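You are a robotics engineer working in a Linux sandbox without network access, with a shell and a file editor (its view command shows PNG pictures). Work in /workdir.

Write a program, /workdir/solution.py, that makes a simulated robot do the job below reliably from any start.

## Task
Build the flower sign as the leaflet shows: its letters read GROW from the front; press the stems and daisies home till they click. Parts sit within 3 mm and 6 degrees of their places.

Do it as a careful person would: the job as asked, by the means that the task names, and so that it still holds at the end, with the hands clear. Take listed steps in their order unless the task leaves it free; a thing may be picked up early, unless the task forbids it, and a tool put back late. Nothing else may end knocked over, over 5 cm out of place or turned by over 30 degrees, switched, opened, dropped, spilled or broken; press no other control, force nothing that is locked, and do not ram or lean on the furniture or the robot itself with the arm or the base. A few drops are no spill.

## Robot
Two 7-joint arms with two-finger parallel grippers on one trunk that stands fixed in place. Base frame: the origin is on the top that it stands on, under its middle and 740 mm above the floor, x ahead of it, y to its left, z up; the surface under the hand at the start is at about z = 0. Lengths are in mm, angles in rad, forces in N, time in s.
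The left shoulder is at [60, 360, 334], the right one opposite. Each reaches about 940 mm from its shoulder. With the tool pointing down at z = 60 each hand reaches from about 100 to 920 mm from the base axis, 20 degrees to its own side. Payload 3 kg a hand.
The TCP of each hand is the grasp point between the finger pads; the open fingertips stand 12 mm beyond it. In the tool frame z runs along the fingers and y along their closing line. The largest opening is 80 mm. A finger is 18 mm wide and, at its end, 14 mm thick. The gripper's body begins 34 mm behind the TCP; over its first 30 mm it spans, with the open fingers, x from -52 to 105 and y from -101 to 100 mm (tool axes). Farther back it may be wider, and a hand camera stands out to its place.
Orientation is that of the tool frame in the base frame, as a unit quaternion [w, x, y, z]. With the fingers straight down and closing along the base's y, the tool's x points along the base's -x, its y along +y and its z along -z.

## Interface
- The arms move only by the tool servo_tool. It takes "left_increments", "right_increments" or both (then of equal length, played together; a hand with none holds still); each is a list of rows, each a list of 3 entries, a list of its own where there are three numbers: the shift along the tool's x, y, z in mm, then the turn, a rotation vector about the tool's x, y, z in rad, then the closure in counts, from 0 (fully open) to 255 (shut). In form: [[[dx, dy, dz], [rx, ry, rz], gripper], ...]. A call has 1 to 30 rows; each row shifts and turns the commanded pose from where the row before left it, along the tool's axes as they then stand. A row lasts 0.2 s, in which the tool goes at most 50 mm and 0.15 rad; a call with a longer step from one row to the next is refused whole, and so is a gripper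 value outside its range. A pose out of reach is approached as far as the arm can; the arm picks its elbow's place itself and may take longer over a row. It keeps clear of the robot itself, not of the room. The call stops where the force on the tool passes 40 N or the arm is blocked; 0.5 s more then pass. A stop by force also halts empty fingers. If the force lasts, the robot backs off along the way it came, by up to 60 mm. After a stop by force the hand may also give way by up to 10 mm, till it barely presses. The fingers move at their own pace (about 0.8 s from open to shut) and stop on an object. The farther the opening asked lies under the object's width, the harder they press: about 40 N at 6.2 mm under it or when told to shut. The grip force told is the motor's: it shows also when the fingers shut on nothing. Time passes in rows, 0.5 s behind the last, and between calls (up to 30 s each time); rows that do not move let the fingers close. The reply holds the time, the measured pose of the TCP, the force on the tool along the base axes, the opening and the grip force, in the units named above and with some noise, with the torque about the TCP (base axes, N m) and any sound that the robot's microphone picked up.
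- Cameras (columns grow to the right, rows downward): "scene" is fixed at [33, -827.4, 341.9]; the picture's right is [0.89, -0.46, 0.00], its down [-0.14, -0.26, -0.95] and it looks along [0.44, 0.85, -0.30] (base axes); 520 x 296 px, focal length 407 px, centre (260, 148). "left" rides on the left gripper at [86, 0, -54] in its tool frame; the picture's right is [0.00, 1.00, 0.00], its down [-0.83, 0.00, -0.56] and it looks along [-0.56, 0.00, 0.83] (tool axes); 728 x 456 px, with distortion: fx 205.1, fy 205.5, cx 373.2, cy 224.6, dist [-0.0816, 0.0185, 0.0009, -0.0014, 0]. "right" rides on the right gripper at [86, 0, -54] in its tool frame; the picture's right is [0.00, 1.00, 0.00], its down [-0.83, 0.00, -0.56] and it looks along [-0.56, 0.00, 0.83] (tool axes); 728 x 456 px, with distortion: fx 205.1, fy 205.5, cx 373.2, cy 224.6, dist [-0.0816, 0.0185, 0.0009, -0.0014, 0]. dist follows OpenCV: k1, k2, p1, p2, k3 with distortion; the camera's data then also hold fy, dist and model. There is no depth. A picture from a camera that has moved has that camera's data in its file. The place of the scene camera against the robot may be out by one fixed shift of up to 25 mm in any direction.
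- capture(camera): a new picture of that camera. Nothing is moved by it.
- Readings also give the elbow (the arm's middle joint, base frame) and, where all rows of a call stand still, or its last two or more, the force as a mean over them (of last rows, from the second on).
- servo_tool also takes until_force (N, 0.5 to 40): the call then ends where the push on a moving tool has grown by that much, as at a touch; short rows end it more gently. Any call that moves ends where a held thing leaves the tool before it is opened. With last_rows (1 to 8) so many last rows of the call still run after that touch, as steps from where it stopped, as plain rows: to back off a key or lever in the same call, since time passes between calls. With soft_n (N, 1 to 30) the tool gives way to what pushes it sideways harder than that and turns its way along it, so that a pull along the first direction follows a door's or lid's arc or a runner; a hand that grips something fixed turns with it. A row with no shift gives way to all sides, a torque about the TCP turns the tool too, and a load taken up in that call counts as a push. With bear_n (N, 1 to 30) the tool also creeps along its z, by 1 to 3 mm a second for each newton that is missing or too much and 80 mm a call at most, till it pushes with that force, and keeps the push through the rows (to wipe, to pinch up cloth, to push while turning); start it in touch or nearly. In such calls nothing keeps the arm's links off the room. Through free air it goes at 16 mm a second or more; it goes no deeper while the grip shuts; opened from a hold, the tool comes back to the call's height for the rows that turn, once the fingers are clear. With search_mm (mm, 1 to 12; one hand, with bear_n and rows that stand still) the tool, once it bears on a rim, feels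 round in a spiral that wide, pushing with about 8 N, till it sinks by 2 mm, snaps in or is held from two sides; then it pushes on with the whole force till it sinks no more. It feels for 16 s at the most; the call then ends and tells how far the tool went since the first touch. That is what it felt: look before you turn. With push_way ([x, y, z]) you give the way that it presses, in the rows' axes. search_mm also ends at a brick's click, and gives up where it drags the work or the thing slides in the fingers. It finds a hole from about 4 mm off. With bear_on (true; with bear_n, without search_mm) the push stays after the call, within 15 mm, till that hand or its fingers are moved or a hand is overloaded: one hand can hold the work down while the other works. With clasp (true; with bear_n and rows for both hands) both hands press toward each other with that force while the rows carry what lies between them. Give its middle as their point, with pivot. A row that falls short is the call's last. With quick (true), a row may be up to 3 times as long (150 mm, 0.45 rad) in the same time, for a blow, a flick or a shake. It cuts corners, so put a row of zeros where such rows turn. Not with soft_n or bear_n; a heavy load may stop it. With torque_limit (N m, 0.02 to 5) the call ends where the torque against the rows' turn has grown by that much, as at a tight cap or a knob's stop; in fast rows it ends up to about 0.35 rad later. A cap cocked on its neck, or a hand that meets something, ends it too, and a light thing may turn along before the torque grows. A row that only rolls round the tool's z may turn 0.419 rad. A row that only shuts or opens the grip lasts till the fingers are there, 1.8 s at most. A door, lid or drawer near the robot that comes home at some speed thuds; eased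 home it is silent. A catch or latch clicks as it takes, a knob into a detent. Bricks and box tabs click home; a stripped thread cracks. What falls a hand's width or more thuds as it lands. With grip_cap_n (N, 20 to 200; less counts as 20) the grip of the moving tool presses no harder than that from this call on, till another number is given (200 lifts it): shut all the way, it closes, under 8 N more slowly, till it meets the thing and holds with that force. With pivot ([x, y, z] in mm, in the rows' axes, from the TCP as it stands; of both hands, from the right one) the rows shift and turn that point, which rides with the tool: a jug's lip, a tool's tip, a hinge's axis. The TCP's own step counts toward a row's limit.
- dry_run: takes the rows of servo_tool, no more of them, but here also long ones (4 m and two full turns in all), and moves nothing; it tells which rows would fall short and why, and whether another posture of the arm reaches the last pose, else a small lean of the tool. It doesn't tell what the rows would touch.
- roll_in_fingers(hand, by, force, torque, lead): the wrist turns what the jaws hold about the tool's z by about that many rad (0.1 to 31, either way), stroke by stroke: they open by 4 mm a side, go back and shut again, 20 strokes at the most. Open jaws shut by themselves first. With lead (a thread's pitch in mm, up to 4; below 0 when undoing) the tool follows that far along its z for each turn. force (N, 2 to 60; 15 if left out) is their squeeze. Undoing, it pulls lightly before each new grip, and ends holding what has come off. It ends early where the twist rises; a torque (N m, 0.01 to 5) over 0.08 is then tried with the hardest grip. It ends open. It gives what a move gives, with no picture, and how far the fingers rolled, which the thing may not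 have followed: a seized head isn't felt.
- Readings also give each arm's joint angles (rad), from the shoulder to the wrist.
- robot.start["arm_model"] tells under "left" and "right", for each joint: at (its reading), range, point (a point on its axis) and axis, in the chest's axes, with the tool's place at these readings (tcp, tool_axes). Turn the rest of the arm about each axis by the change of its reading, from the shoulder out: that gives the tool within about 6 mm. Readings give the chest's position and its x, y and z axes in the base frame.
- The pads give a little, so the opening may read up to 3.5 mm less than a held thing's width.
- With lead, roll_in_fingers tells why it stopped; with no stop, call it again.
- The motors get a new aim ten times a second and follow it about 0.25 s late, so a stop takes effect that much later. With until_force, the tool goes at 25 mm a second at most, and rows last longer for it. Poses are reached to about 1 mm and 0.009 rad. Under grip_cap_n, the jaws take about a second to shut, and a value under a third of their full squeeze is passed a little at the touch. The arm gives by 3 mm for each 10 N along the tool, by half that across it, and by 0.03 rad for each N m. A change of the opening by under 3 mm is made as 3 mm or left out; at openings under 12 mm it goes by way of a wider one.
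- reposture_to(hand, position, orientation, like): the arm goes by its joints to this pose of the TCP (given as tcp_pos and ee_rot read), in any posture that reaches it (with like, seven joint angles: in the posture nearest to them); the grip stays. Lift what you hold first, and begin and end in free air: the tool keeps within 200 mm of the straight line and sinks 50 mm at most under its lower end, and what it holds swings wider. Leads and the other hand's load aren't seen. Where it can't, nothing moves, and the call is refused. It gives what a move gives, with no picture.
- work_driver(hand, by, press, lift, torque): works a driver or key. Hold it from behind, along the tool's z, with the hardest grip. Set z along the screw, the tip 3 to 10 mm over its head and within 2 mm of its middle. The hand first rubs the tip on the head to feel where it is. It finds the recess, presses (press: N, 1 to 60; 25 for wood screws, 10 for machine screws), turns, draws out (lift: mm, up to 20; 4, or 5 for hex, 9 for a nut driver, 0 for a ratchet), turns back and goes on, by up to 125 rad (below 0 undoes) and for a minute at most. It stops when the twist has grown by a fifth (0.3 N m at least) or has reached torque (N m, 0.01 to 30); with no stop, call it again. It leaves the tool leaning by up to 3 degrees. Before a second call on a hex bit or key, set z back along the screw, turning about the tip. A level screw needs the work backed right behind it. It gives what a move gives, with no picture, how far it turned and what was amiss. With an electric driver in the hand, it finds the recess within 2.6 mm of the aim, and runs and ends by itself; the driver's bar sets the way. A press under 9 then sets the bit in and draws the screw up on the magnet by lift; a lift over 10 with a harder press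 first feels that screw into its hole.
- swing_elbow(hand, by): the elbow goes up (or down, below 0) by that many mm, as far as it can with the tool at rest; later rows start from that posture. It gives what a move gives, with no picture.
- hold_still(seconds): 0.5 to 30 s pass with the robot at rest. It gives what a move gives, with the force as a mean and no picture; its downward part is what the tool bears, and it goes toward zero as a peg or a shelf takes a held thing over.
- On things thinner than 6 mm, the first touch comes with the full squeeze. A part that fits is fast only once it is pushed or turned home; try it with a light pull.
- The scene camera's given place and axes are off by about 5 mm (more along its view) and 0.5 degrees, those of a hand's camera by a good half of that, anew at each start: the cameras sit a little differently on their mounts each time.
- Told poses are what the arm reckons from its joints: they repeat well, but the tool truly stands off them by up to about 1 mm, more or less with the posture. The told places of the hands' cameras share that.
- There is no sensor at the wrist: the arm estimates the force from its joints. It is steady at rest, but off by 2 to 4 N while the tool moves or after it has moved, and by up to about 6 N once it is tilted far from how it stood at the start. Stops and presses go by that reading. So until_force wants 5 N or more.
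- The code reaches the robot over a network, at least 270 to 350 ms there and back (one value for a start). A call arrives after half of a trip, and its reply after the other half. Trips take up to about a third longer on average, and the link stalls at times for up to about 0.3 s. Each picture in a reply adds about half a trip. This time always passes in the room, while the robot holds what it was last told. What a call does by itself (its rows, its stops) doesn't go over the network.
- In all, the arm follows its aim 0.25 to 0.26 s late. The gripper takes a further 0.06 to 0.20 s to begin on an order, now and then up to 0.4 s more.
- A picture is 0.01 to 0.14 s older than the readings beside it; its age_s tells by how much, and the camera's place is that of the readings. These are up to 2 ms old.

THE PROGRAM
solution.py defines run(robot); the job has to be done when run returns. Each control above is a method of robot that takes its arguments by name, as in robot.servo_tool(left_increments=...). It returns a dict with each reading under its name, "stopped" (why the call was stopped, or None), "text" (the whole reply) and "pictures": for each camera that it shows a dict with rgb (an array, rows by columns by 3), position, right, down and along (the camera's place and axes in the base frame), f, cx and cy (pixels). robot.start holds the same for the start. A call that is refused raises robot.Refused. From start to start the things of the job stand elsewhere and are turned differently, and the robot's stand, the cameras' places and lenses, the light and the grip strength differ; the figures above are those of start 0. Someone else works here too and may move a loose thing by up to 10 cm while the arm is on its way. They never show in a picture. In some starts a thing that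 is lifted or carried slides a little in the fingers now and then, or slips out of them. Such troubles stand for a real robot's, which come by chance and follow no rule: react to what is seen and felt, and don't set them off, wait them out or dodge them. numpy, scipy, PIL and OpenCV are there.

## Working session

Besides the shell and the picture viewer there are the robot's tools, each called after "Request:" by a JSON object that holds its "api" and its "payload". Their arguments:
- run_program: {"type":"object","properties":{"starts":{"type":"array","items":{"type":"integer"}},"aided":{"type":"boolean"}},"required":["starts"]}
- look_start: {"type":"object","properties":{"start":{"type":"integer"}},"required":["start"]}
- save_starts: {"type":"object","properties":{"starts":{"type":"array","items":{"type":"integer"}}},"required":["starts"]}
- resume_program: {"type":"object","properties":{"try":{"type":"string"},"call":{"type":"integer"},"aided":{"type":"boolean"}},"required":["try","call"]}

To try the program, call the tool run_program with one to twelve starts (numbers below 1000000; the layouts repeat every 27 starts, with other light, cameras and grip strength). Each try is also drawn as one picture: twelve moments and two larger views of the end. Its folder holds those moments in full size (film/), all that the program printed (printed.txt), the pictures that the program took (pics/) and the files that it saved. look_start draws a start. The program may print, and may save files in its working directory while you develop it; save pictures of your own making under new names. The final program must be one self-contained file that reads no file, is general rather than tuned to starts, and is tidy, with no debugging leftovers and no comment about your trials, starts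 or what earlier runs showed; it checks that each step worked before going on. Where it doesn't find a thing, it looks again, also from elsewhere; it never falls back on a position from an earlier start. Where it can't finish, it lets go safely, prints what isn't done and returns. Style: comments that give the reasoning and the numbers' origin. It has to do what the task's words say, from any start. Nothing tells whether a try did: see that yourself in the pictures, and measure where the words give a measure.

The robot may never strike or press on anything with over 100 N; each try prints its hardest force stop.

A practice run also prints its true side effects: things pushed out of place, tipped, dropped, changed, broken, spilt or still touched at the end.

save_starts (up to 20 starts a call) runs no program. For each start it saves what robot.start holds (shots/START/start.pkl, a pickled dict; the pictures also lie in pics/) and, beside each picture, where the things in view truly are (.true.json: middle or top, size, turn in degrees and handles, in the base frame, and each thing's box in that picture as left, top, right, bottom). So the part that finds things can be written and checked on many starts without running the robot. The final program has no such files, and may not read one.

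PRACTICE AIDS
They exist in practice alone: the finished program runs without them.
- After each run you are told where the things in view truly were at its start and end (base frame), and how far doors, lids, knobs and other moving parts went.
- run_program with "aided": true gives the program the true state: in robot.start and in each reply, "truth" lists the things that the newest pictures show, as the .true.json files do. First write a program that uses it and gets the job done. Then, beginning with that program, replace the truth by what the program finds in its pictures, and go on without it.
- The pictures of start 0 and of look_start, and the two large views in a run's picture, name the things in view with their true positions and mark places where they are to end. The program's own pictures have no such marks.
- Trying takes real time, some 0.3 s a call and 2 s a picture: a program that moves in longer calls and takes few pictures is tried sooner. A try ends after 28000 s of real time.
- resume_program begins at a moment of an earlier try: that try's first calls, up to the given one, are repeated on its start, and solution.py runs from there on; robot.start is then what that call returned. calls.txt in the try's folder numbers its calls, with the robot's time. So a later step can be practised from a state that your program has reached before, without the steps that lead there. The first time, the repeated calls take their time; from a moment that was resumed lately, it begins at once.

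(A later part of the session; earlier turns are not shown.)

```bash
cd /workdir && cat src/35_shapes.py src/40_kit.py
```

```text
# --------------------------------------------------------------------------------------------
# Shapes, for comparing with pictures. A loft is a row of rings of points, closed at both ends,
# with a colour for the first end, for each span between rings and for the last end.
# --------------------------------------------------------------------------------------------

# Colours as the logs of red / green and blue / green, against grey; read off pictures of the kit.
# Shade and glare move a colour toward grey, so it spreads along that way more than across it.
COLOURS = {"table": (-0.16, 0.22), "blue": (-0.29, 0.28), "green": (-0.37, -0.14), "leaf": (-0.47, -0.42),
           "pink": (0.37, 0.12), "purple": (0.25, 0.46), "yellow": (0.11, -0.58), "amber": (0.21, -0.82),
           "wood": (0.25, -0.28), "clay": (0.54, -0.30), "white": (0.01, -0.01), "dark": (0.24, -0.10)}
# The pictures blur colour more than brightness: what thin or small patches may be taken for.
BLURS_INTO = {"leaf": {"green": 1.0, "yellow": 0.6}, "amber": {"yellow": 1.0, "wood": 0.6}, "clay": {"dark": 0.4, "pink": 0.3},
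               "wood": {"yellow": 0.3, "clay": 0.3}}
COLOUR_NUMBER = {name: i for i, name in enumerate(COLOURS)}
HUES = unit(np.array(list(COLOURS.values()), np.float32))
DEPTHS = norm(np.array(list(COLOURS.values()), np.float32))
SPREAD_ALONG = np.where(np.array(list(COLOURS)) == "table", 0.05, 0.06 + 0.1 * DEPTHS).astype(np.float32)
SPREAD_ACROSS = np.where(np.isin(list(COLOURS), ("table", "blue")), 0.03, 0.045 + 0.03 * DEPTHS).astype(np.float32)
PROBES = 100


def loft(rings, *colours):
    return np.array(rings, float), list(colours) if len(colours) > 1 else list(colours) * (len(rings) + 1)


def moved(pose, body):
    return apply(pose, body[0]), body[1]


def lathe(profile, *colours, sides=32):
    """A round body from points (r, z)."""
    return loft([(spins(sides) @ [r, 0, z, 1])[:, :3] for r, z in profile], *colours)


def block(x0, x1, y0, y1, z0, z1, *colours):
    return loft([[(x0, y0, z), (x1, y0, z), (x1, y1, z), (x0, y1, z)] for z in (z0, z1)], *colours)


def stroke(sections, colour):
    """A letter's stroke from its sections, each an outer and an inner point (x, z, x, z)."""
    y = LETTER_DEPTH / 2
    return loft([[(a, -y, b), (a, y, b), (c, y, d), (c, -y, d)] for a, b, c, d in sections], colour)


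def bend(x, z, first, last):
    """Sections round a corner, from and to so many degrees: 18 mm outer radius, 16 mm of stroke."""
    return [(x + 18 * np.cos(a), z + 18 * np.sin(a), x + 2 * np.cos(a), z + 2 * np.sin(a))
            for a in np.radians(np.linspace(first, last, 7))]


class Shape:
    """Triangles, points along the edges that may show as lines, and probes spread over the skin.

    On an angular shape the light also brings out sharp edges between faces of one colour.
    """

    def __init__(self, *lofts, angular=False):
        self.lofts, self.angular = lofts, angular
        corners, faces, colours = [], [], []
        for rings, names in lofts:
            number = len(corners) + np.arange(rings[..., 0].size).reshape(rings.shape[:2])
            beside = np.roll(number, -1, axis=1)
            spans = [np.column_stack([np.full(len(number[0]) - 2, number[0, 0]), number[0, 2:], number[0, 1:-1]])]
            spans += [np.concatenate([np.column_stack([a, b, d]), np.column_stack([a, d, c])])
                      for a, b, c, d in zip(number, beside, number[1:], beside[1:])]
            spans += [(spans[0] + number[-1, 0] - number[0, 0])[:, ::-1]]
            corners += list(rings.reshape(-1, 3))
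            inside_out = np.linalg.det(np.array(corners)[np.concatenate(spans)]).sum() < 0
            for span, name in zip(spans, names):
                faces += list(span[:, ::-1] if inside_out else span)
                colours += [COLOUR_NUMBER[name]] * len(span)
        corners, faces = np.array(corners), np.array(faces)
        self.triangles = corners[faces]
        self.colours = np.array(colours)
        areas = np.cross(self.triangles[:, 1] - self.triangles[:, 0], self.triangles[:, 2] - self.triangles[:, 0]) / 2
        self.normals = unit(areas)
        self.middle = (corners.min(axis=0) + corners.max(axis=0)) / 2
        self.radius = norm(corners - self.middle).max()

        sides = np.sort(np.stack([faces, np.roll(faces, 1, axis=1)], axis=2).reshape(-1, 2), axis=1)
        order = np.lexsort(sides.T)
        ends, pairs = corners[sides[order[::2]]], order.reshape(-1, 2) // 3
        bent = (dot(*self.normals[pairs.T]) < 0.999) | np.not_equal(*self.colours[pairs.T])
        ends, pairs = ends[bent], pairs[bent]
        counts = np.ceil(norm(ends[:, 1] - ends[:, 0]) / max(1.0, self.radius / 100) + 1e-6).astype(int)
        self.line_faces = np.repeat(pairs, counts, axis=0)
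        self.line_steps = np.repeat((ends[:, 1] - ends[:, 0]) / counts[:, None], counts, axis=0)
        along = np.concatenate([np.arange(count) + 0.5 for count in counts])[:, None]
        self.line_points = np.repeat(ends[:, 0], counts, axis=0) + along * self.line_steps

        share = np.cumsum(norm(areas))
        self.probe_faces = np.searchsorted(share, (np.arange(PROBES) + 0.5) / PROBES * share[-1])
        mix = np.random.default_rng(0).dirichlet(np.ones(3), PROBES)
        self.probes = (mix[:, None] @ self.triangles[self.probe_faces])[:, 0]

    def differ(self, a, b):
        """Whether the faces of these numbers look different."""
        return (self.colours[a] != self.colours[b]) | (self.angular & (dot(self.normals[a], self.normals[b]) < 0.6))

    def first_hits(self, eye, rays):
        """For each unit ray from the eye the face that it meets first (-1: none) and how far off."""
        facing = np.nonzero(dot(self.normals, eye - self.triangles[:, 0]) > 0)[0]
        spokes = (self.triangles[facing] - eye).astype(np.float32)
        walls = np.cross(spokes, np.roll(spokes, 1, axis=1))
        rays = rays.astype(np.float32)
        inside = (rays @ walls[:, 0].T >= 0) & (rays @ walls[:, 1].T >= 0) & (rays @ walls[:, 2].T >= 0)
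        ray, face = np.nonzero(inside)
        normals = self.normals[facing[face]]
        far = dot(spokes[face, 0], normals) / np.minimum(dot(rays[ray], normals), -1e-9)
        order = np.argsort(-far)  # so that the nearest is written last
        hits, ranges = np.full(len(rays), -1), np.full(len(rays), np.inf)
        hits[ray[order]], ranges[ray[order]] = facing[face[order]], far[order]
        return hits, ranges


# --------------------------------------------------------------------------------------------
# The kit, measured from calibrated pictures. Every frame has z up and its origin at the bottom
# middle (of a letter's body, not its tenons). On plinth and letters x runs the way GROW reads.
# --------------------------------------------------------------------------------------------

PLINTH_TOP = 28.0
STEM_FOOT = 13.0  # height of the floor of a stem's hole
STEM_RADIUS, TIP_RADIUS, TIP_LENGTH = 4.0, 3.0, 8.0
TENON = 11.0
LETTER_HEIGHT, LETTER_DEPTH = 75.0, 18.0
POT_HEIGHT = 28.0
HOLDER_TOP, HOLDER_PLATE = 21.0, 8.0  # the heights at which letters and stems stand in their holders

# A grasp: the tool's pose in the part's frame, the part's width there, and how awkward it is.
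Grasp = namedtuple("Grasp", "pose width cost")


def grasps_at(point, width, leans, cost=0.0, spin=0.0, short=0.0):
    """Grasps from above that close along y and lean by so many degrees, the camera's side up.

    Where a part lies on the table the TCP stops short of the point, for the fingertips' sake.
    """
    return [Grasp(shift(*point) @ turn(spin * Z) @ turn(np.radians(lean) * Y) @ DOWN @ shift(z=-short), width, cost)
            for lean in leans]


def grasps_lying(point, width, depth, spins_of_hand=(0.0,)):
    """Grasps for a part that lies on its side, with the point that deep over what it lies on.

    The fingers come square to it or tilted, and their corners (12 mm on, 10 aside) keep 2 mm clear.
    Those that lean toward the part's top are best for standing it up again.
    """
    grasps = []
    for tilt, way, spin in itertools.product((-45, -35, -20, 0, 20, 40), (1, -1), spins_of_hand):
        short = 12 + 10 * np.tan(np.radians(abs(tilt))) - (depth - 2) / np.cos(np.radians(tilt))
        grasps += grasps_at(point, width, [way * (90 + tilt)], 1.2 + tilt / 90 + 0.4 * (way < 0), spin, max(short, 0))
    return grasps


class Thing:
    """Something on the table, with the boxes that hold it and its pose once that is known.

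    Its twins are turns that change its looks only in the details; its rests are the ways it can
    stand or lie, each free to be shifted and turned on the table.
    """

    def __init__(self, name, solids, shape, twins=spins(1)):
        self.name, self.solids, self.shape, self.twins = name, solids, shape, twins
        self.rests = [np.eye(4)]
        self.pose = None
        self.last_pose = None  # while it is lost from sight

    def middle(self):
        return apply(self.last_pose if self.pose is None else self.pose, self.shape.middle)

    def lose(self):
        if self.pose is not None:
            self.last_pose, self.pose = self.pose, None

    def tipped(self, *turns):
        """Rests on the table after these turns, each given in degrees."""
        poses = [turn(np.radians(degrees)) for degrees in turns]
        return [shift(z=-apply(pose, self.shape.triangles)[..., 2].min()) @ pose for pose in poses]


class Part(Thing):
    """A thing to fit. Its seat is its place in the plinth's frame; spins leave it looking the same."""

    def __init__(self, name, kind, solids, shape, seat, grasps, spin_count, entry):
        super().__init__(name, solids, shape)
        self.kind, self.seat, self.grasps, self.spins = kind, seat, grasps, spins(spin_count)
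        self.odd_grasps = []  # more grasps, for when it has fallen over
        self.lays = []  # ways to lay it on the table, with a little to spare, from which it can be stood up
        self.entry = entry  # how far over its seat the part first meets what it goes into or onto
        self.stem = None  # the stem that it goes onto
        self.clicks = kind in ("stem", "daisy")
        self.fitted = False
        self.inspected = False  # whether it was seen from near and from two sides since it was found

    def is_upright(self):
        return self.pose[2, 2] > np.cos(0.15)

    def rested(self, pose):
        """A tipped part's pose once it has sunk into the nearest of its rests on the table."""
        level, middle = self.levelled(pose), apply(pose, self.shape.middle)
        rest = max(self.rests[1:], key=lambda rest: level[2, :3] @ rest[2, :3])
        up = level[:3, :3] @ rest[2, :3]
        righting = turn(unit(np.cross(up, Z)) * np.arccos(min(up[2], 1)))
        return shift(*middle[:2], apply(rest, self.shape.middle)[2]) @ righting @ shift(*-middle) @ pose

    def levelled(self, pose):
        """A round part that is tipped, spun so that its y axis is level for the fingers."""
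        if self.kind == "letter" or abs(pose[2, 2]) > np.cos(0.15):
            return pose
        return pose @ turn(np.arctan2(pose[2, 1], pose[2, 0]) * Z)


# For each letter: its middle on the plinth, its half width, its colour, its tenons' middles and
# half length, and its strokes.
RING = bend(11, 57, 0, 90) + bend(-11, 57, 90, 180) + bend(-11, 18, 180, 270) + bend(11, 18, 270, 360)
LETTERS = {
    "G": (-108.0, 29.0, "green", [0], 10,
          [[(29, 52.6, 13, 52.6)] + RING + [(29, 41.5, 13, 41.5)], [(-0.5, 26.5, -0.5, 41.5), (14, 26.5, 14, 41.5)]]),
    "R": (-40.5, 27.5, "pink", [-19.5, 19.5], 6,
          [[(-27.5, 0, -11.5, 0), (-27.5, 75, -11.5, 75)], [(27.5, 0, 11.4, 0), (15.3, 28, -2.4, 28)],
           [(-13, 75, -13, 59)] + bend(9.8, 57, 90, 0) + bend(9.8, 45, 0, -90) + [(-13, 27, -13, 43)]]),
    "O": (28.0, 29.0, "yellow", [0], 10, [RING + RING[:1]]),
    "W": (103.0, 37.5, "blue", [-17, 17], 6,
          [np.array(sections) * [way, 1, way, 1] for way in (1, -1)
           for sections in ([(24.7, 0, 9, 0), (37.5, 75, 22, 75)], [(24.7, 0, 9, 0), (9, 52, -9, 52)])])}


def letter(name):
    x, half_width, colour, tenons, half_tenon, strokes = LETTERS[name]
    symmetric = name in "OW"
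    # The pads lie on its faces at the top or at a shoulder, or else on its narrow sides, which
    # lets the hand lean the other way and takes a letter that lies flat.
    top, shoulder = (46, (29, 0, 65)) if name == "W" else (66, (19, 0, 60))
    facings, grasps = np.array([0] if symmetric else [0, np.pi]), []
    for spin in facings:
        grasps += grasps_at((0, 0, top), LETTER_DEPTH, (0, 12, -12), 0.0, spin)
        if name == "W":  # its middle is low, so a leaning palm would meet its outer strokes
            grasps += grasps_at((0, 0, top), LETTER_DEPTH, (24, -24), 0.1, spin, short=4.5)
        else:
            grasps += grasps_at((0, 0, top), LETTER_DEPTH, (24, -24, 35, -35, 45, 55), 0.0, spin)
            grasps += grasps_at((0, 0, 50), 2 * half_width, (0, 15, -15, 30, -30, 45, 55), 0.8, spin + np.pi / 2)
        grasps += grasps_at(apply(turn(spin * Z), shoulder), LETTER_DEPTH, (0, 15, 30, 45, 60, 75, 90), 0.4, spin)
        grasps += grasps_at(apply(turn((spin + np.pi) * Z), shoulder), LETTER_DEPTH, (0, -15, -30, -45), 0.4, spin)
    shape = Shape(*[stroke(sections, colour) for sections in strokes],
                  *[block(t - half_tenon, t + half_tenon, -4.5, 4.5, -TENON, 0, "wood") for t in tenons], angular=True)
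    solids = boxes((-half_width, half_width, -9, 9, -TENON, LETTER_HEIGHT))
    part = Part(name, "letter", solids, shape, shift(x, 0, PLINTH_TOP), grasps, 2 if symmetric else 1, TENON)
    part.twins = spins(1 if symmetric else 2)
    side = 80.3 if name == "W" else 90  # its sides slant
    part.rests = [shift(z=HOLDER_TOP)] + part.tipped(90 * X, -90 * X, side * Y, -side * Y, 180 * X)
    part.lays = shift(z=3) @ part.tipped(90 * X, -90 * X)
    for z in {"R": (6, 42, 56), "W": (12, 27, 42, 54)}.get(name, (20, 32, 44, 56)):  # where both sides bear on the pads
        width = 53 + z / 3 if name == "W" else 2 * half_width
        part.odd_grasps += grasps_lying((0, 0, z), width, LETTER_DEPTH / 2, facings + np.pi / 2)
    return part


def stem(name, x, length):
    # 20 mm under the top the pads are on the green part, and the palm is 14 mm over the tip.
    grasps = grasps_at((0, 0, length - 20), 2 * STEM_RADIUS, range(-30, 61, 15))
    neck = length - TIP_LENGTH
    profile = [(STEM_RADIUS - 0.7, 0), (STEM_RADIUS, 0.7), (STEM_RADIUS, neck),
               (TIP_RADIUS, neck), (TIP_RADIUS, length - 0.7), (TIP_RADIUS - 0.7, length)]
    shape = Shape(lathe(profile, *["leaf"] * 4, *["wood"] * 3, sides=16))
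    part = Part(name, "stem", boxes((-4, 4, -4, 4, 0, length)), shape, shift(x, 0, STEM_FOOT), grasps, 24,
                PLINTH_TOP - STEM_FOOT)
    part.length = length
    part.rests = [shift(z=HOLDER_PLATE)] + part.tipped(-90 * Y)
    part.lays = shift(z=3) @ part.tipped(-90 * Y)
    for z in np.linspace(length - 20, 20, 4):
        part.odd_grasps += grasps_lying((0, 0, z), 2 * STEM_RADIUS, STEM_RADIUS)
    return part


def loose_lays(part, *tilts):
    """A hand that lies far over keeps a round part off the table, so it may be let go from a little higher."""
    return [shift(z=up) @ lay for up in (3, 15, 30) for lay in part.tipped(*[-tilt * Y for tilt in tilts])]


def pot(name, on):
    # Only a hand that leans well over gets past the stem on the way down.
    grasps = grasps_at((0, 0, 25), 35.0, (-30, -15, 0, 15, 30)) + grasps_at((0, 0, 24), 35.0, (38, 45, 52, 60, 68, 76), short=6)
    shape = Shape(lathe([(11.5, 0), (15.3, 19), (17.2, 19), (17.5, POT_HEIGHT), (15, POT_HEIGHT), (5, POT_HEIGHT)],
                        "clay", "clay", "clay", "clay", "clay", "dark", "dark"))
    part = Part(name, "pot", boxes((-17, 17, -17, 17, 0, POT_HEIGHT)), shape, shift(on.seat[0, 3], 0, PLINTH_TOP), grasps,
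                48, STEM_FOOT + on.length - PLINTH_TOP)
    part.stem = on
    part.rests += part.tipped(-78 * Y, 180 * X)
    part.lays = loose_lays(part, 78, 105)
    part.odd_grasps = grasps_lying((0, 0, 23), 35.0, 12) + grasps_at((0, 0, 21), 35.0, (135, 155, 180, -160, -148), 1.5, short=13)
    return part


def daisy(colour, on):
    grasps = grasps_at((0, 0, 15), 46.0, (0,)) + grasps_at((0, 0, 17), 46.0, (-24, -15, 15, 30, 45, 52))
    grasps += grasps_at((0, 0, 17), 46.0, (-30, 53), 0.4, short=4)  # with the pads' ends, for right beside an arm's foot
    petal = lathe([(1.8, 4), (3.9, 10), (4.9, 15), (3.8, 19.9), (0.9, 23.4)], colour, sides=8)
    petal = moved(shift(z=14.1) @ np.diag([1, 1, 0.9, 1]) @ turn(np.pi / 2 * Y), petal)
    shape = Shape(lathe([(6.3, 0), (6.3, 11)], "leaf", sides=12), lathe([(6.1, 16.6), (4.9, 17.8), (2.4, 18.6)], "amber", sides=16),
                  *[moved(spin, petal) for spin in spins(10)])
    part = Part(colour + " daisy", "daisy", boxes((-22, 22, -22, 22, 9.5, 18.5), (-6.3, 6.3, -6.3, 6.3, 0, 9.5)), shape,
                on.seat @ shift(z=on.length - TIP_LENGTH), grasps, 40, TIP_LENGTH)
    part.stem, part.twins = on, spins(30)[:3]
    part.rests += part.tipped(-38 * Y, 180 * X)
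    # One that lies on its face is taken by its cup, and let go on its rim so that it tips back onto the cup.
    part.lays = loose_lays(part, 38, 60, 78)
    part.odd_grasps = grasps_at((0, 0, 15), 46.0, (-60, -45, -30, 60, 75, 90), 1.0, short=4)
    for lean in (130, 145, 160, 180, -160, -148):
        part.odd_grasps += grasps_at((0, 0, 3), 12.6, [lean], 1.5, short=12 + (10 * abs(np.sin(np.radians(lean))) - 6) / -np.cos(np.radians(lean)))
    return part


def plinth():
    top = PLINTH_TOP
    slots = [block(x + t - half - 0.5, x + t + half + 0.5, -4.85, 4.85, top, top + 0.02, "dark")
             for x, _, _, tenons, half, _ in LETTERS.values() for t in tenons]
    holes = [moved(shift(x), lathe([(4.3, top), (4.3, top + 0.02)], "dark", sides=16)) for x in (-175, 175)]
    span = (-205, 205, -45, 45, 0, top)
    return Thing("plinth", boxes(span), Shape(block(*span, "wood"), *slots, *holes, angular=True), spins(2))


def letter_holder():
    """A board with two grooves for the tenons."""
    span = (-90, 90, -55, 55, 0, HOLDER_TOP)
    grooves = [block(-88, 88, y - 5.3, y + 5.3, HOLDER_TOP, HOLDER_TOP + 0.02, "dark") for y in (-35, 35)]
    return Thing("letter holder", boxes(span), Shape(block(*span, "wood"), *grooves, angular=True))


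def flower_holder():
    """A plate with a bar that has holes for the stems, and two pegs."""
    spans = [(-75, 75, -55, 25, 0, HOLDER_PLATE), (-75, 75, 25, 55, 0, 28),
             (-44.5, -39.5, -30.5, -25.5, 8, 28), (39.5, 44.5, -30.5, -25.5, 8, 28)]
    holes = [moved(shift(x, 40), lathe([(4.8, 28), (4.8, 28.02)], "dark", sides=16)) for x in (-40, 40)]
    return Thing("flower holder", boxes(*spans), Shape(*[block(*span, "wood") for span in spans], *holes, angular=True), spins(2))


def leaflet():
    """Its board rises at 60 degrees to 265 mm; its stand is 40 mm deep behind that."""
    board = shift(y=-97) @ turn(np.radians(60) * X)
    solids = np.concatenate([board @ boxes((-210, 210, 0, 306, -30, 0)), boxes((-210, 210, 56, 97, 0, 265))])
    return Thing("leaflet", solids, Shape(moved(board, block(-210, 210, 0, 306, -2, 0, "white"))))


class Kit:
    def __init__(self):
        self.plinth, self.leaflet = plinth(), leaflet()
        self.letter_holder, self.flower_holder = letter_holder(), flower_holder()
        self.letters = [letter(name) for name in LETTERS]
        self.stems = [stem("long stem", -175.0, 133.0), stem("short stem", 175.0, 98.0)]
        self.pots = [pot("pot for the long stem", self.stems[0]), pot("pot for the short stem", self.stems[1])]
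        self.daisies = [daisy("white", self.stems[0]), daisy("purple", self.stems[1])]
        self.steps = [self.letters, self.stems, self.pots, self.daisies]  # in the leaflet's order
        self.parts = sum(self.steps, [])
        self.things = [self.plinth, self.letter_holder, self.flower_holder, self.leaflet] + self.parts

    @functools.cache
    def sign_with(self, parts):
        """The plinth and these parts in it as one shape."""
        borne = [moved(part.seat, body) for part in parts for body in part.shape.lofts]
        return Shape(*self.plinth.shape.lofts, *borne, angular=True)

    def solids(self, but=()):
        return [thing.pose @ thing.solids for thing in self.things if thing.pose is not None and thing not in but]
```

```bash
cd /workdir && cat src/50_reach.py src/60_arm.py
```

```text
# --------------------------------------------------------------------------------------------
# Choosing postures and the ways between them.
# --------------------------------------------------------------------------------------------

JOINT_MARGIN = 0.05  # rad kept from a joint's end
# A station: the tool's pose at the work, and the free pose and posture from which it goes there.
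Station = namedtuple("Station", "cost choice work hover posture")


def posture_cost(side, postures):
    """Low for joints well inside their ranges and an elbow that is up."""
    cramped = np.maximum(0, 1 - joint_room(postures) / 0.45) ** 2
    elbow = link_frames(side, postures)[:, 4, 2, 3]
    # With the wrist bent past straight the joints run fast, and getting there takes long.
    bent_back = np.clip((0.25 - postures[:, 5]) / 0.25, 0, 1)
    return cramped.sum(axis=1) + np.maximum(0, 600 - elbow) / 400 + 0.4 * bent_back


def best_station(room, works, hovers, costs, hand, load, now):
    """The best of several straight ways from a hover pose to a work pose, or None.

    The hand's gaps to the things are the caller's business. Postures are tried in the order of
    their cost, a few at a time, as checking one takes far longer than finding it.
    """
    if not len(works):
        return None
    for station in room.shunned:
        near = (norm(works[:, :3, 3] - station.work[:3, 3]) < 15) & (norm(turn_vector(inv(station.work) @ works)) < 0.18)
        costs = costs + 2.0 * near
    postures, choice = postures_for(room.side, works)
    # A big change of posture takes the hand high and wide, where a part that slips would fall far.
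    change = norm(postures - now)
    cost = costs[choice] + posture_cost(room.side, postures) + 0.04 * change + 0.02 * change ** 2 * (len(load) > 0)
    order = np.argsort(cost)
    order = order[joint_room(postures[order]).min(axis=1) > JOINT_MARGIN]
    best = None
    for batch in np.split(order, [n for n in (12, 48, 150, 400, 800, 1600) if n < len(order)]):
        if not len(batch) or best is not None and cost[batch[0]] > best.cost - 0.1:
            break
        slack = room.arm_slack(postures[batch], hand)
        batch, slack = batch[slack > 0], slack[slack > 0]
        way, cramp, last = postures[batch], 0 * slack, slack
        for part in (0.5, 1.0):
            if not len(batch):
                break
            way, arrived = follow(room.side, way, (1 - part) * works[choice[batch]] + part * hovers[choice[batch]])
            last = room.arm_slack(way, np.concatenate([hand, load]))
            slack = np.minimum(slack, last)
            cramp = np.maximum(cramp, posture_cost(room.side, way) - posture_cost(room.side, postures[batch]))
            keep = arrived & (slack > 0) & (joint_room(way).min(axis=1) > JOINT_MARGIN)
            batch, way, slack, cramp, last = (values[keep] for values in (batch, way, slack, cramp, last))
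        if len(batch):
            total = cost[batch] + cramp + np.interp(slack, (0, 8, 15, 30), (7, 4, 1, 0))
            total += np.interp(last - SPARE, (-8, 0, 6), (2, 0.5, 0))
            total += sum(np.exp(-(norm(way - station.posture) / 0.5) ** 2) for station in room.shunned)
            i = np.argmin(total)
            if best is None or total[i] < best.cost:
                k = choice[batch[i]]
                best = Station(total[i], k, works[k], hovers[k], way[i])
    return best


READY = np.array([0, -0.3, 0, 1.8, 0, 1.6, 0])  # the hand points down, half a metre over the table
SWEEP = np.array([750, 750, 550, 550, 280, 330, 130.0])  # about how many mm the hand goes for a radian of each joint


class WayFinder:
    """Finds postures, joined by straight lines in the joints, that lead from start to goal.

    As things may have been moved, the hand keeps over a height between its ends. Tight ends are
    put up with, but from there the gaps are to widen till they have a berth to spare.
    """

    def __init__(self, room, start, goal, hand, height, widening, berth):
        self.room, self.hand, self.height, self.widening, self.berth = room, hand, height, widening, berth
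        self.ends = np.array([start, goal])
        self.tools = link_frames(room.side, self.ends)[:, 8]
        self.slack = room.travel_slack(self.ends, hand)

    def underside(self, poses):
        solids = poses[:, None] @ self.hand
        return np.min(solids[..., 2, 3] - np.abs(solids[..., 2, :3]).sum(axis=-1), axis=1)

    def is_clear(self, postures):
        poses = link_frames(self.room.side, postures)[:, 8]
        ramps = self.underside(self.tools) + norm(poses[:, None, :2, 3] - self.tools[:, :2, 3]) - 25
        wanted = np.minimum(self.slack - 2, 0) + self.widening * norm((postures[:, None] - self.ends) * SWEEP)
        free = self.room.travel_slack(postures, self.hand) > np.minimum(wanted.min(axis=1), self.berth)
        return free & (self.underside(poses) > np.minimum(ramps.min(axis=1), self.height))

    def reach(self, a, b):
        """How far it is clear from one posture toward another: b itself if all the way."""
        line = np.linspace(a, b, int(norm((b - a) * SWEEP) / 16) + 2)
        for first in range(1, len(line), 20):
            clear = self.is_clear(line[first:first + 20])
            if not clear.all():
                return line[max(first + np.argmin(clear) - 2, 0)]
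        return b

    def shortest_through(self, nodes):
        """The shortest way is checked leg by leg, and blocked legs are struck out till one is left."""
        nodes = np.concatenate([self.ends, nodes[self.is_clear(nodes) & (joint_room(nodes).min(axis=1) > 0)]])
        lengths, clear = norm((nodes[:, None] - nodes) * SWEEP) + 150, set()  # each stop counts as 150 mm
        while (came_from := dijkstra(lengths, indices=1, return_predecessors=True)[1])[0] >= 0:
            way = [0]
            while way[-1] != 1:
                way.append(came_from[way[-1]])
            for i, j in zip(way, way[1:]):
                if (i, j) not in clear and not np.array_equal(self.reach(nodes[i], nodes[j]), nodes[j]):
                    lengths[i, j] = lengths[j, i] = 0
                    break
                clear |= {(i, j), (j, i)}
            else:
                return nodes[way]
        return None

    def grow_trees(self, count):
        """Grows a tree of legs from each end, toward random aims and the other tree, till they meet."""
        random, trees = np.random.default_rng(0), [[[end]] for end in self.ends]
        for _ in range(count):
            trees.reverse()
            aim = trees[0][random.integers(len(trees[0]))][-1] + random.choice([0.3, 0.8]) * random.normal(size=7)
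            aim = np.clip(aim, LOWEST + 0.1, HIGHEST - 0.1)
            for tree in trees:
                branch = tree[np.argmin(norm((np.array([branch[-1] for branch in tree]) - aim) * SWEEP))]
                aim = self.reach(branch[-1], aim)
                tree.append(branch + [aim])
            if np.array_equal(trees[0][-1][-1], aim):
                return np.array(trees[0][-1][1:-1] + trees[1][-1][1:])
        return None

    def way(self, effort):
        """The way, or None. Most lead by the ends lifted straight up, or unfolded toward READY."""
        if self.slack[1] < -SPARE - 2:
            return None
        lifted = [follow(self.room.side, self.ends, shift(z=up) @ self.tools)[0] for up in (70, 160, 260)]
        unfolded = [self.ends + part * (READY - self.ends) * [0, 1, 0, 1, 0, 1, 0] for part in (0.5, 1.0)]
        nodes = np.concatenate(lifted + unfolded + [[READY]])
        way = self.shortest_through(nodes)
        grown = self.grow_trees(effort) if way is None else None
        return way if grown is None else self.shortest_through(np.concatenate([nodes, grown]))


def short_legs(side, a, b):
    """Splits a leg till the tool stays well within what reposture_to allows (200 mm aside, 50 down)."""
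    track = link_frames(side, np.linspace(a, b, 15))[:, 8][:, :3, 3]
    aside = norm(track - np.linspace(track[0], track[-1], 15)).max()
    if aside < 150 and track[:, 2].min() > min(track[0, 2], track[-1, 2]) - 35:
        return [b]
    return short_legs(side, a, (a + b) / 2) + short_legs(side, (a + b) / 2, b)


# --------------------------------------------------------------------------------------------
# One arm: its readings and its moves.
# --------------------------------------------------------------------------------------------

class Arm:
    def __init__(self, robot, side):
        self.robot, self.side = robot, side
        self.closure = 0
        self.part = None  # what the fingers hold
        self.hold = self.gripped = None  # its pose in the tool frame: now, and when it came to rest there
        self.way_out = None  # while it is down at work: the opening and the hover pose with which it came
        self.clicked = False  # whether a click was heard since the part was taken
        self.read(robot.start)
        picture = robot.start["pictures"][side]
        axes = np.column_stack([picture["right"], picture["down"], picture["along"]])
        self.mount = inv(self.pose) @ shift(*picture["position"]) @ turn(Rotation.from_matrix(axes).as_rotvec())
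        self.camera_error = np.eye(4)  # from where the camera is told to sit to where it sits
        self.cast = np.array([0.08, -0.06])  # the chroma of grey in its pictures

    def read(self, reply):
        w, x, y, z = reply[self.side + "_ee_rot"]
        self.pose = shift(*reply[self.side + "_tcp_pos"]) @ turn(Rotation.from_quat([x, y, z, w]).as_rotvec())
        self.posture = np.array(reply[self.side + "_joint angles"], float)
        self.opening = reply[self.side + "_grip_width"]
        self.clicked |= any(sound in str(reply.get("heard")) for sound in ("snap", "click"))
        if self.part is not None and (self.opening < 3 or "left the tool" in str(reply["stopped"])):
            part = self.give_up_part()
            part.lose()
            raise Trouble(f"the {part.name} slipped out of the fingers")
        return reply

    def give_up_part(self):
        part, self.part = self.part, None
        part.pose = self.pose @ self.hold
        return part

    def boxes(self):
        load = [] if self.part is None else [self.hold @ self.part.solids]
        return np.concatenate([hand_boxes(self.opening)] + load)

    def rows(self, poses, step=40.0):
        """Rows for straight moves through the poses, from where the tool is measured to be."""
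        rows, here = [], self.pose
        for pose in poses:
            distance, angle = apart(here, pose)
            count = int(max(distance / step, angle / 0.12)) + 1
            for part in 1 / np.arange(count, 0, -1):
                there = between(here, pose, part)
                change = inv(here) @ there
                rows.append([change[:3, 3].tolist(), turn_vector(change).tolist(), self.closure])
                here = there
        return rows

    def still(self, count):
        return [[[0.0] * 3, [0.0] * 3, self.closure]] * count

    def play(self, rows, **options):
        for first in range(0, len(rows), 30):
            reply = self.read(self.robot.servo_tool(**{self.side + "_increments": rows[first:first + 30]}, **options))
            if reply["stopped"]:
                break
        return reply

    def move(self, *poses, step=40.0, **options):
        return self.play(self.rows(poses, step), **options)

    def glide(self, *poses):
        """Straight moves near things that should touch nothing."""
        for way in (poses, poses[-1:]):  # with its wrist nearly straight the arm lags, and needs a second go
            stopped = self.move(*way, step=20, until_force=12)["stopped"]
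            distance, angle = apart(self.pose, poses[-1])
            if stopped:
                break
            if distance < 3 and angle < 0.04:
                return
        raise Trouble(f"the {self.side} hand {'met something' if stopped else 'ended'} {distance:.0f} mm from its aim")

    def can_move(self, *poses):
        rows = self.rows(poses, 15.0)
        reply = self.robot.dry_run(**{self.side + "_increments": rows if len(rows) <= 30 else self.rows(poses)})
        return not any("fall short" in key for key in reply)

    def grip(self, opening):
        closure = int(round(255 * (1 - min(opening, 80) / 80)))
        if closure != self.closure:
            self.closure = closure
            self.play(self.still(1))

    def back_out(self):
        """Goes up, slowly at first, and over to where it came from; empty fingers open before that."""
        if self.way_out is not None:
            opening, hover = self.way_out
            if self.part is None:
                self.grip(opening)
            rise = hover[2, 3] - self.pose[2, 3]
            self.move(*[shift(z=up) @ self.pose for up in (4, 12, 24) if up < rise], shift(z=rise) @ self.pose,
                      shift(*hover[:3, 3] - self.pose[:3, 3]) @ self.pose, step=25)
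            self.way_out = None

    def reposture(self, posture, halvings=3):
        """Goes straight in the joints. A leg that the robot refuses is halved, and at last servoed.

        Returns whether the arm kept to the planned postures, as the servo places the elbow itself.
        """
        pose = tool_pose(self.side, posture)
        x, y, z, w = Rotation.from_matrix(pose[:3, :3]).as_quat()
        try:
            reply = self.read(self.robot.reposture_to(hand=self.side, position=pose[:3, 3].tolist(),
                                                      orientation=[w, x, y, z], like=posture.tolist()))
        except self.robot.Refused as refusal:
            if halvings:
                return all(self.reposture(stop, halvings - 1) for stop in ((self.posture + posture) / 2, posture))
            if not self.can_move(pose):
                raise Trouble(f"the {self.side} arm's move was refused: {refusal}")
            reply = self.move(pose, step=20)
        if reply["stopped"]:
            raise Trouble(f"the {self.side} arm was stopped on its way: {reply['stopped']}")
        return np.abs(self.posture - posture).max() < 0.25
```

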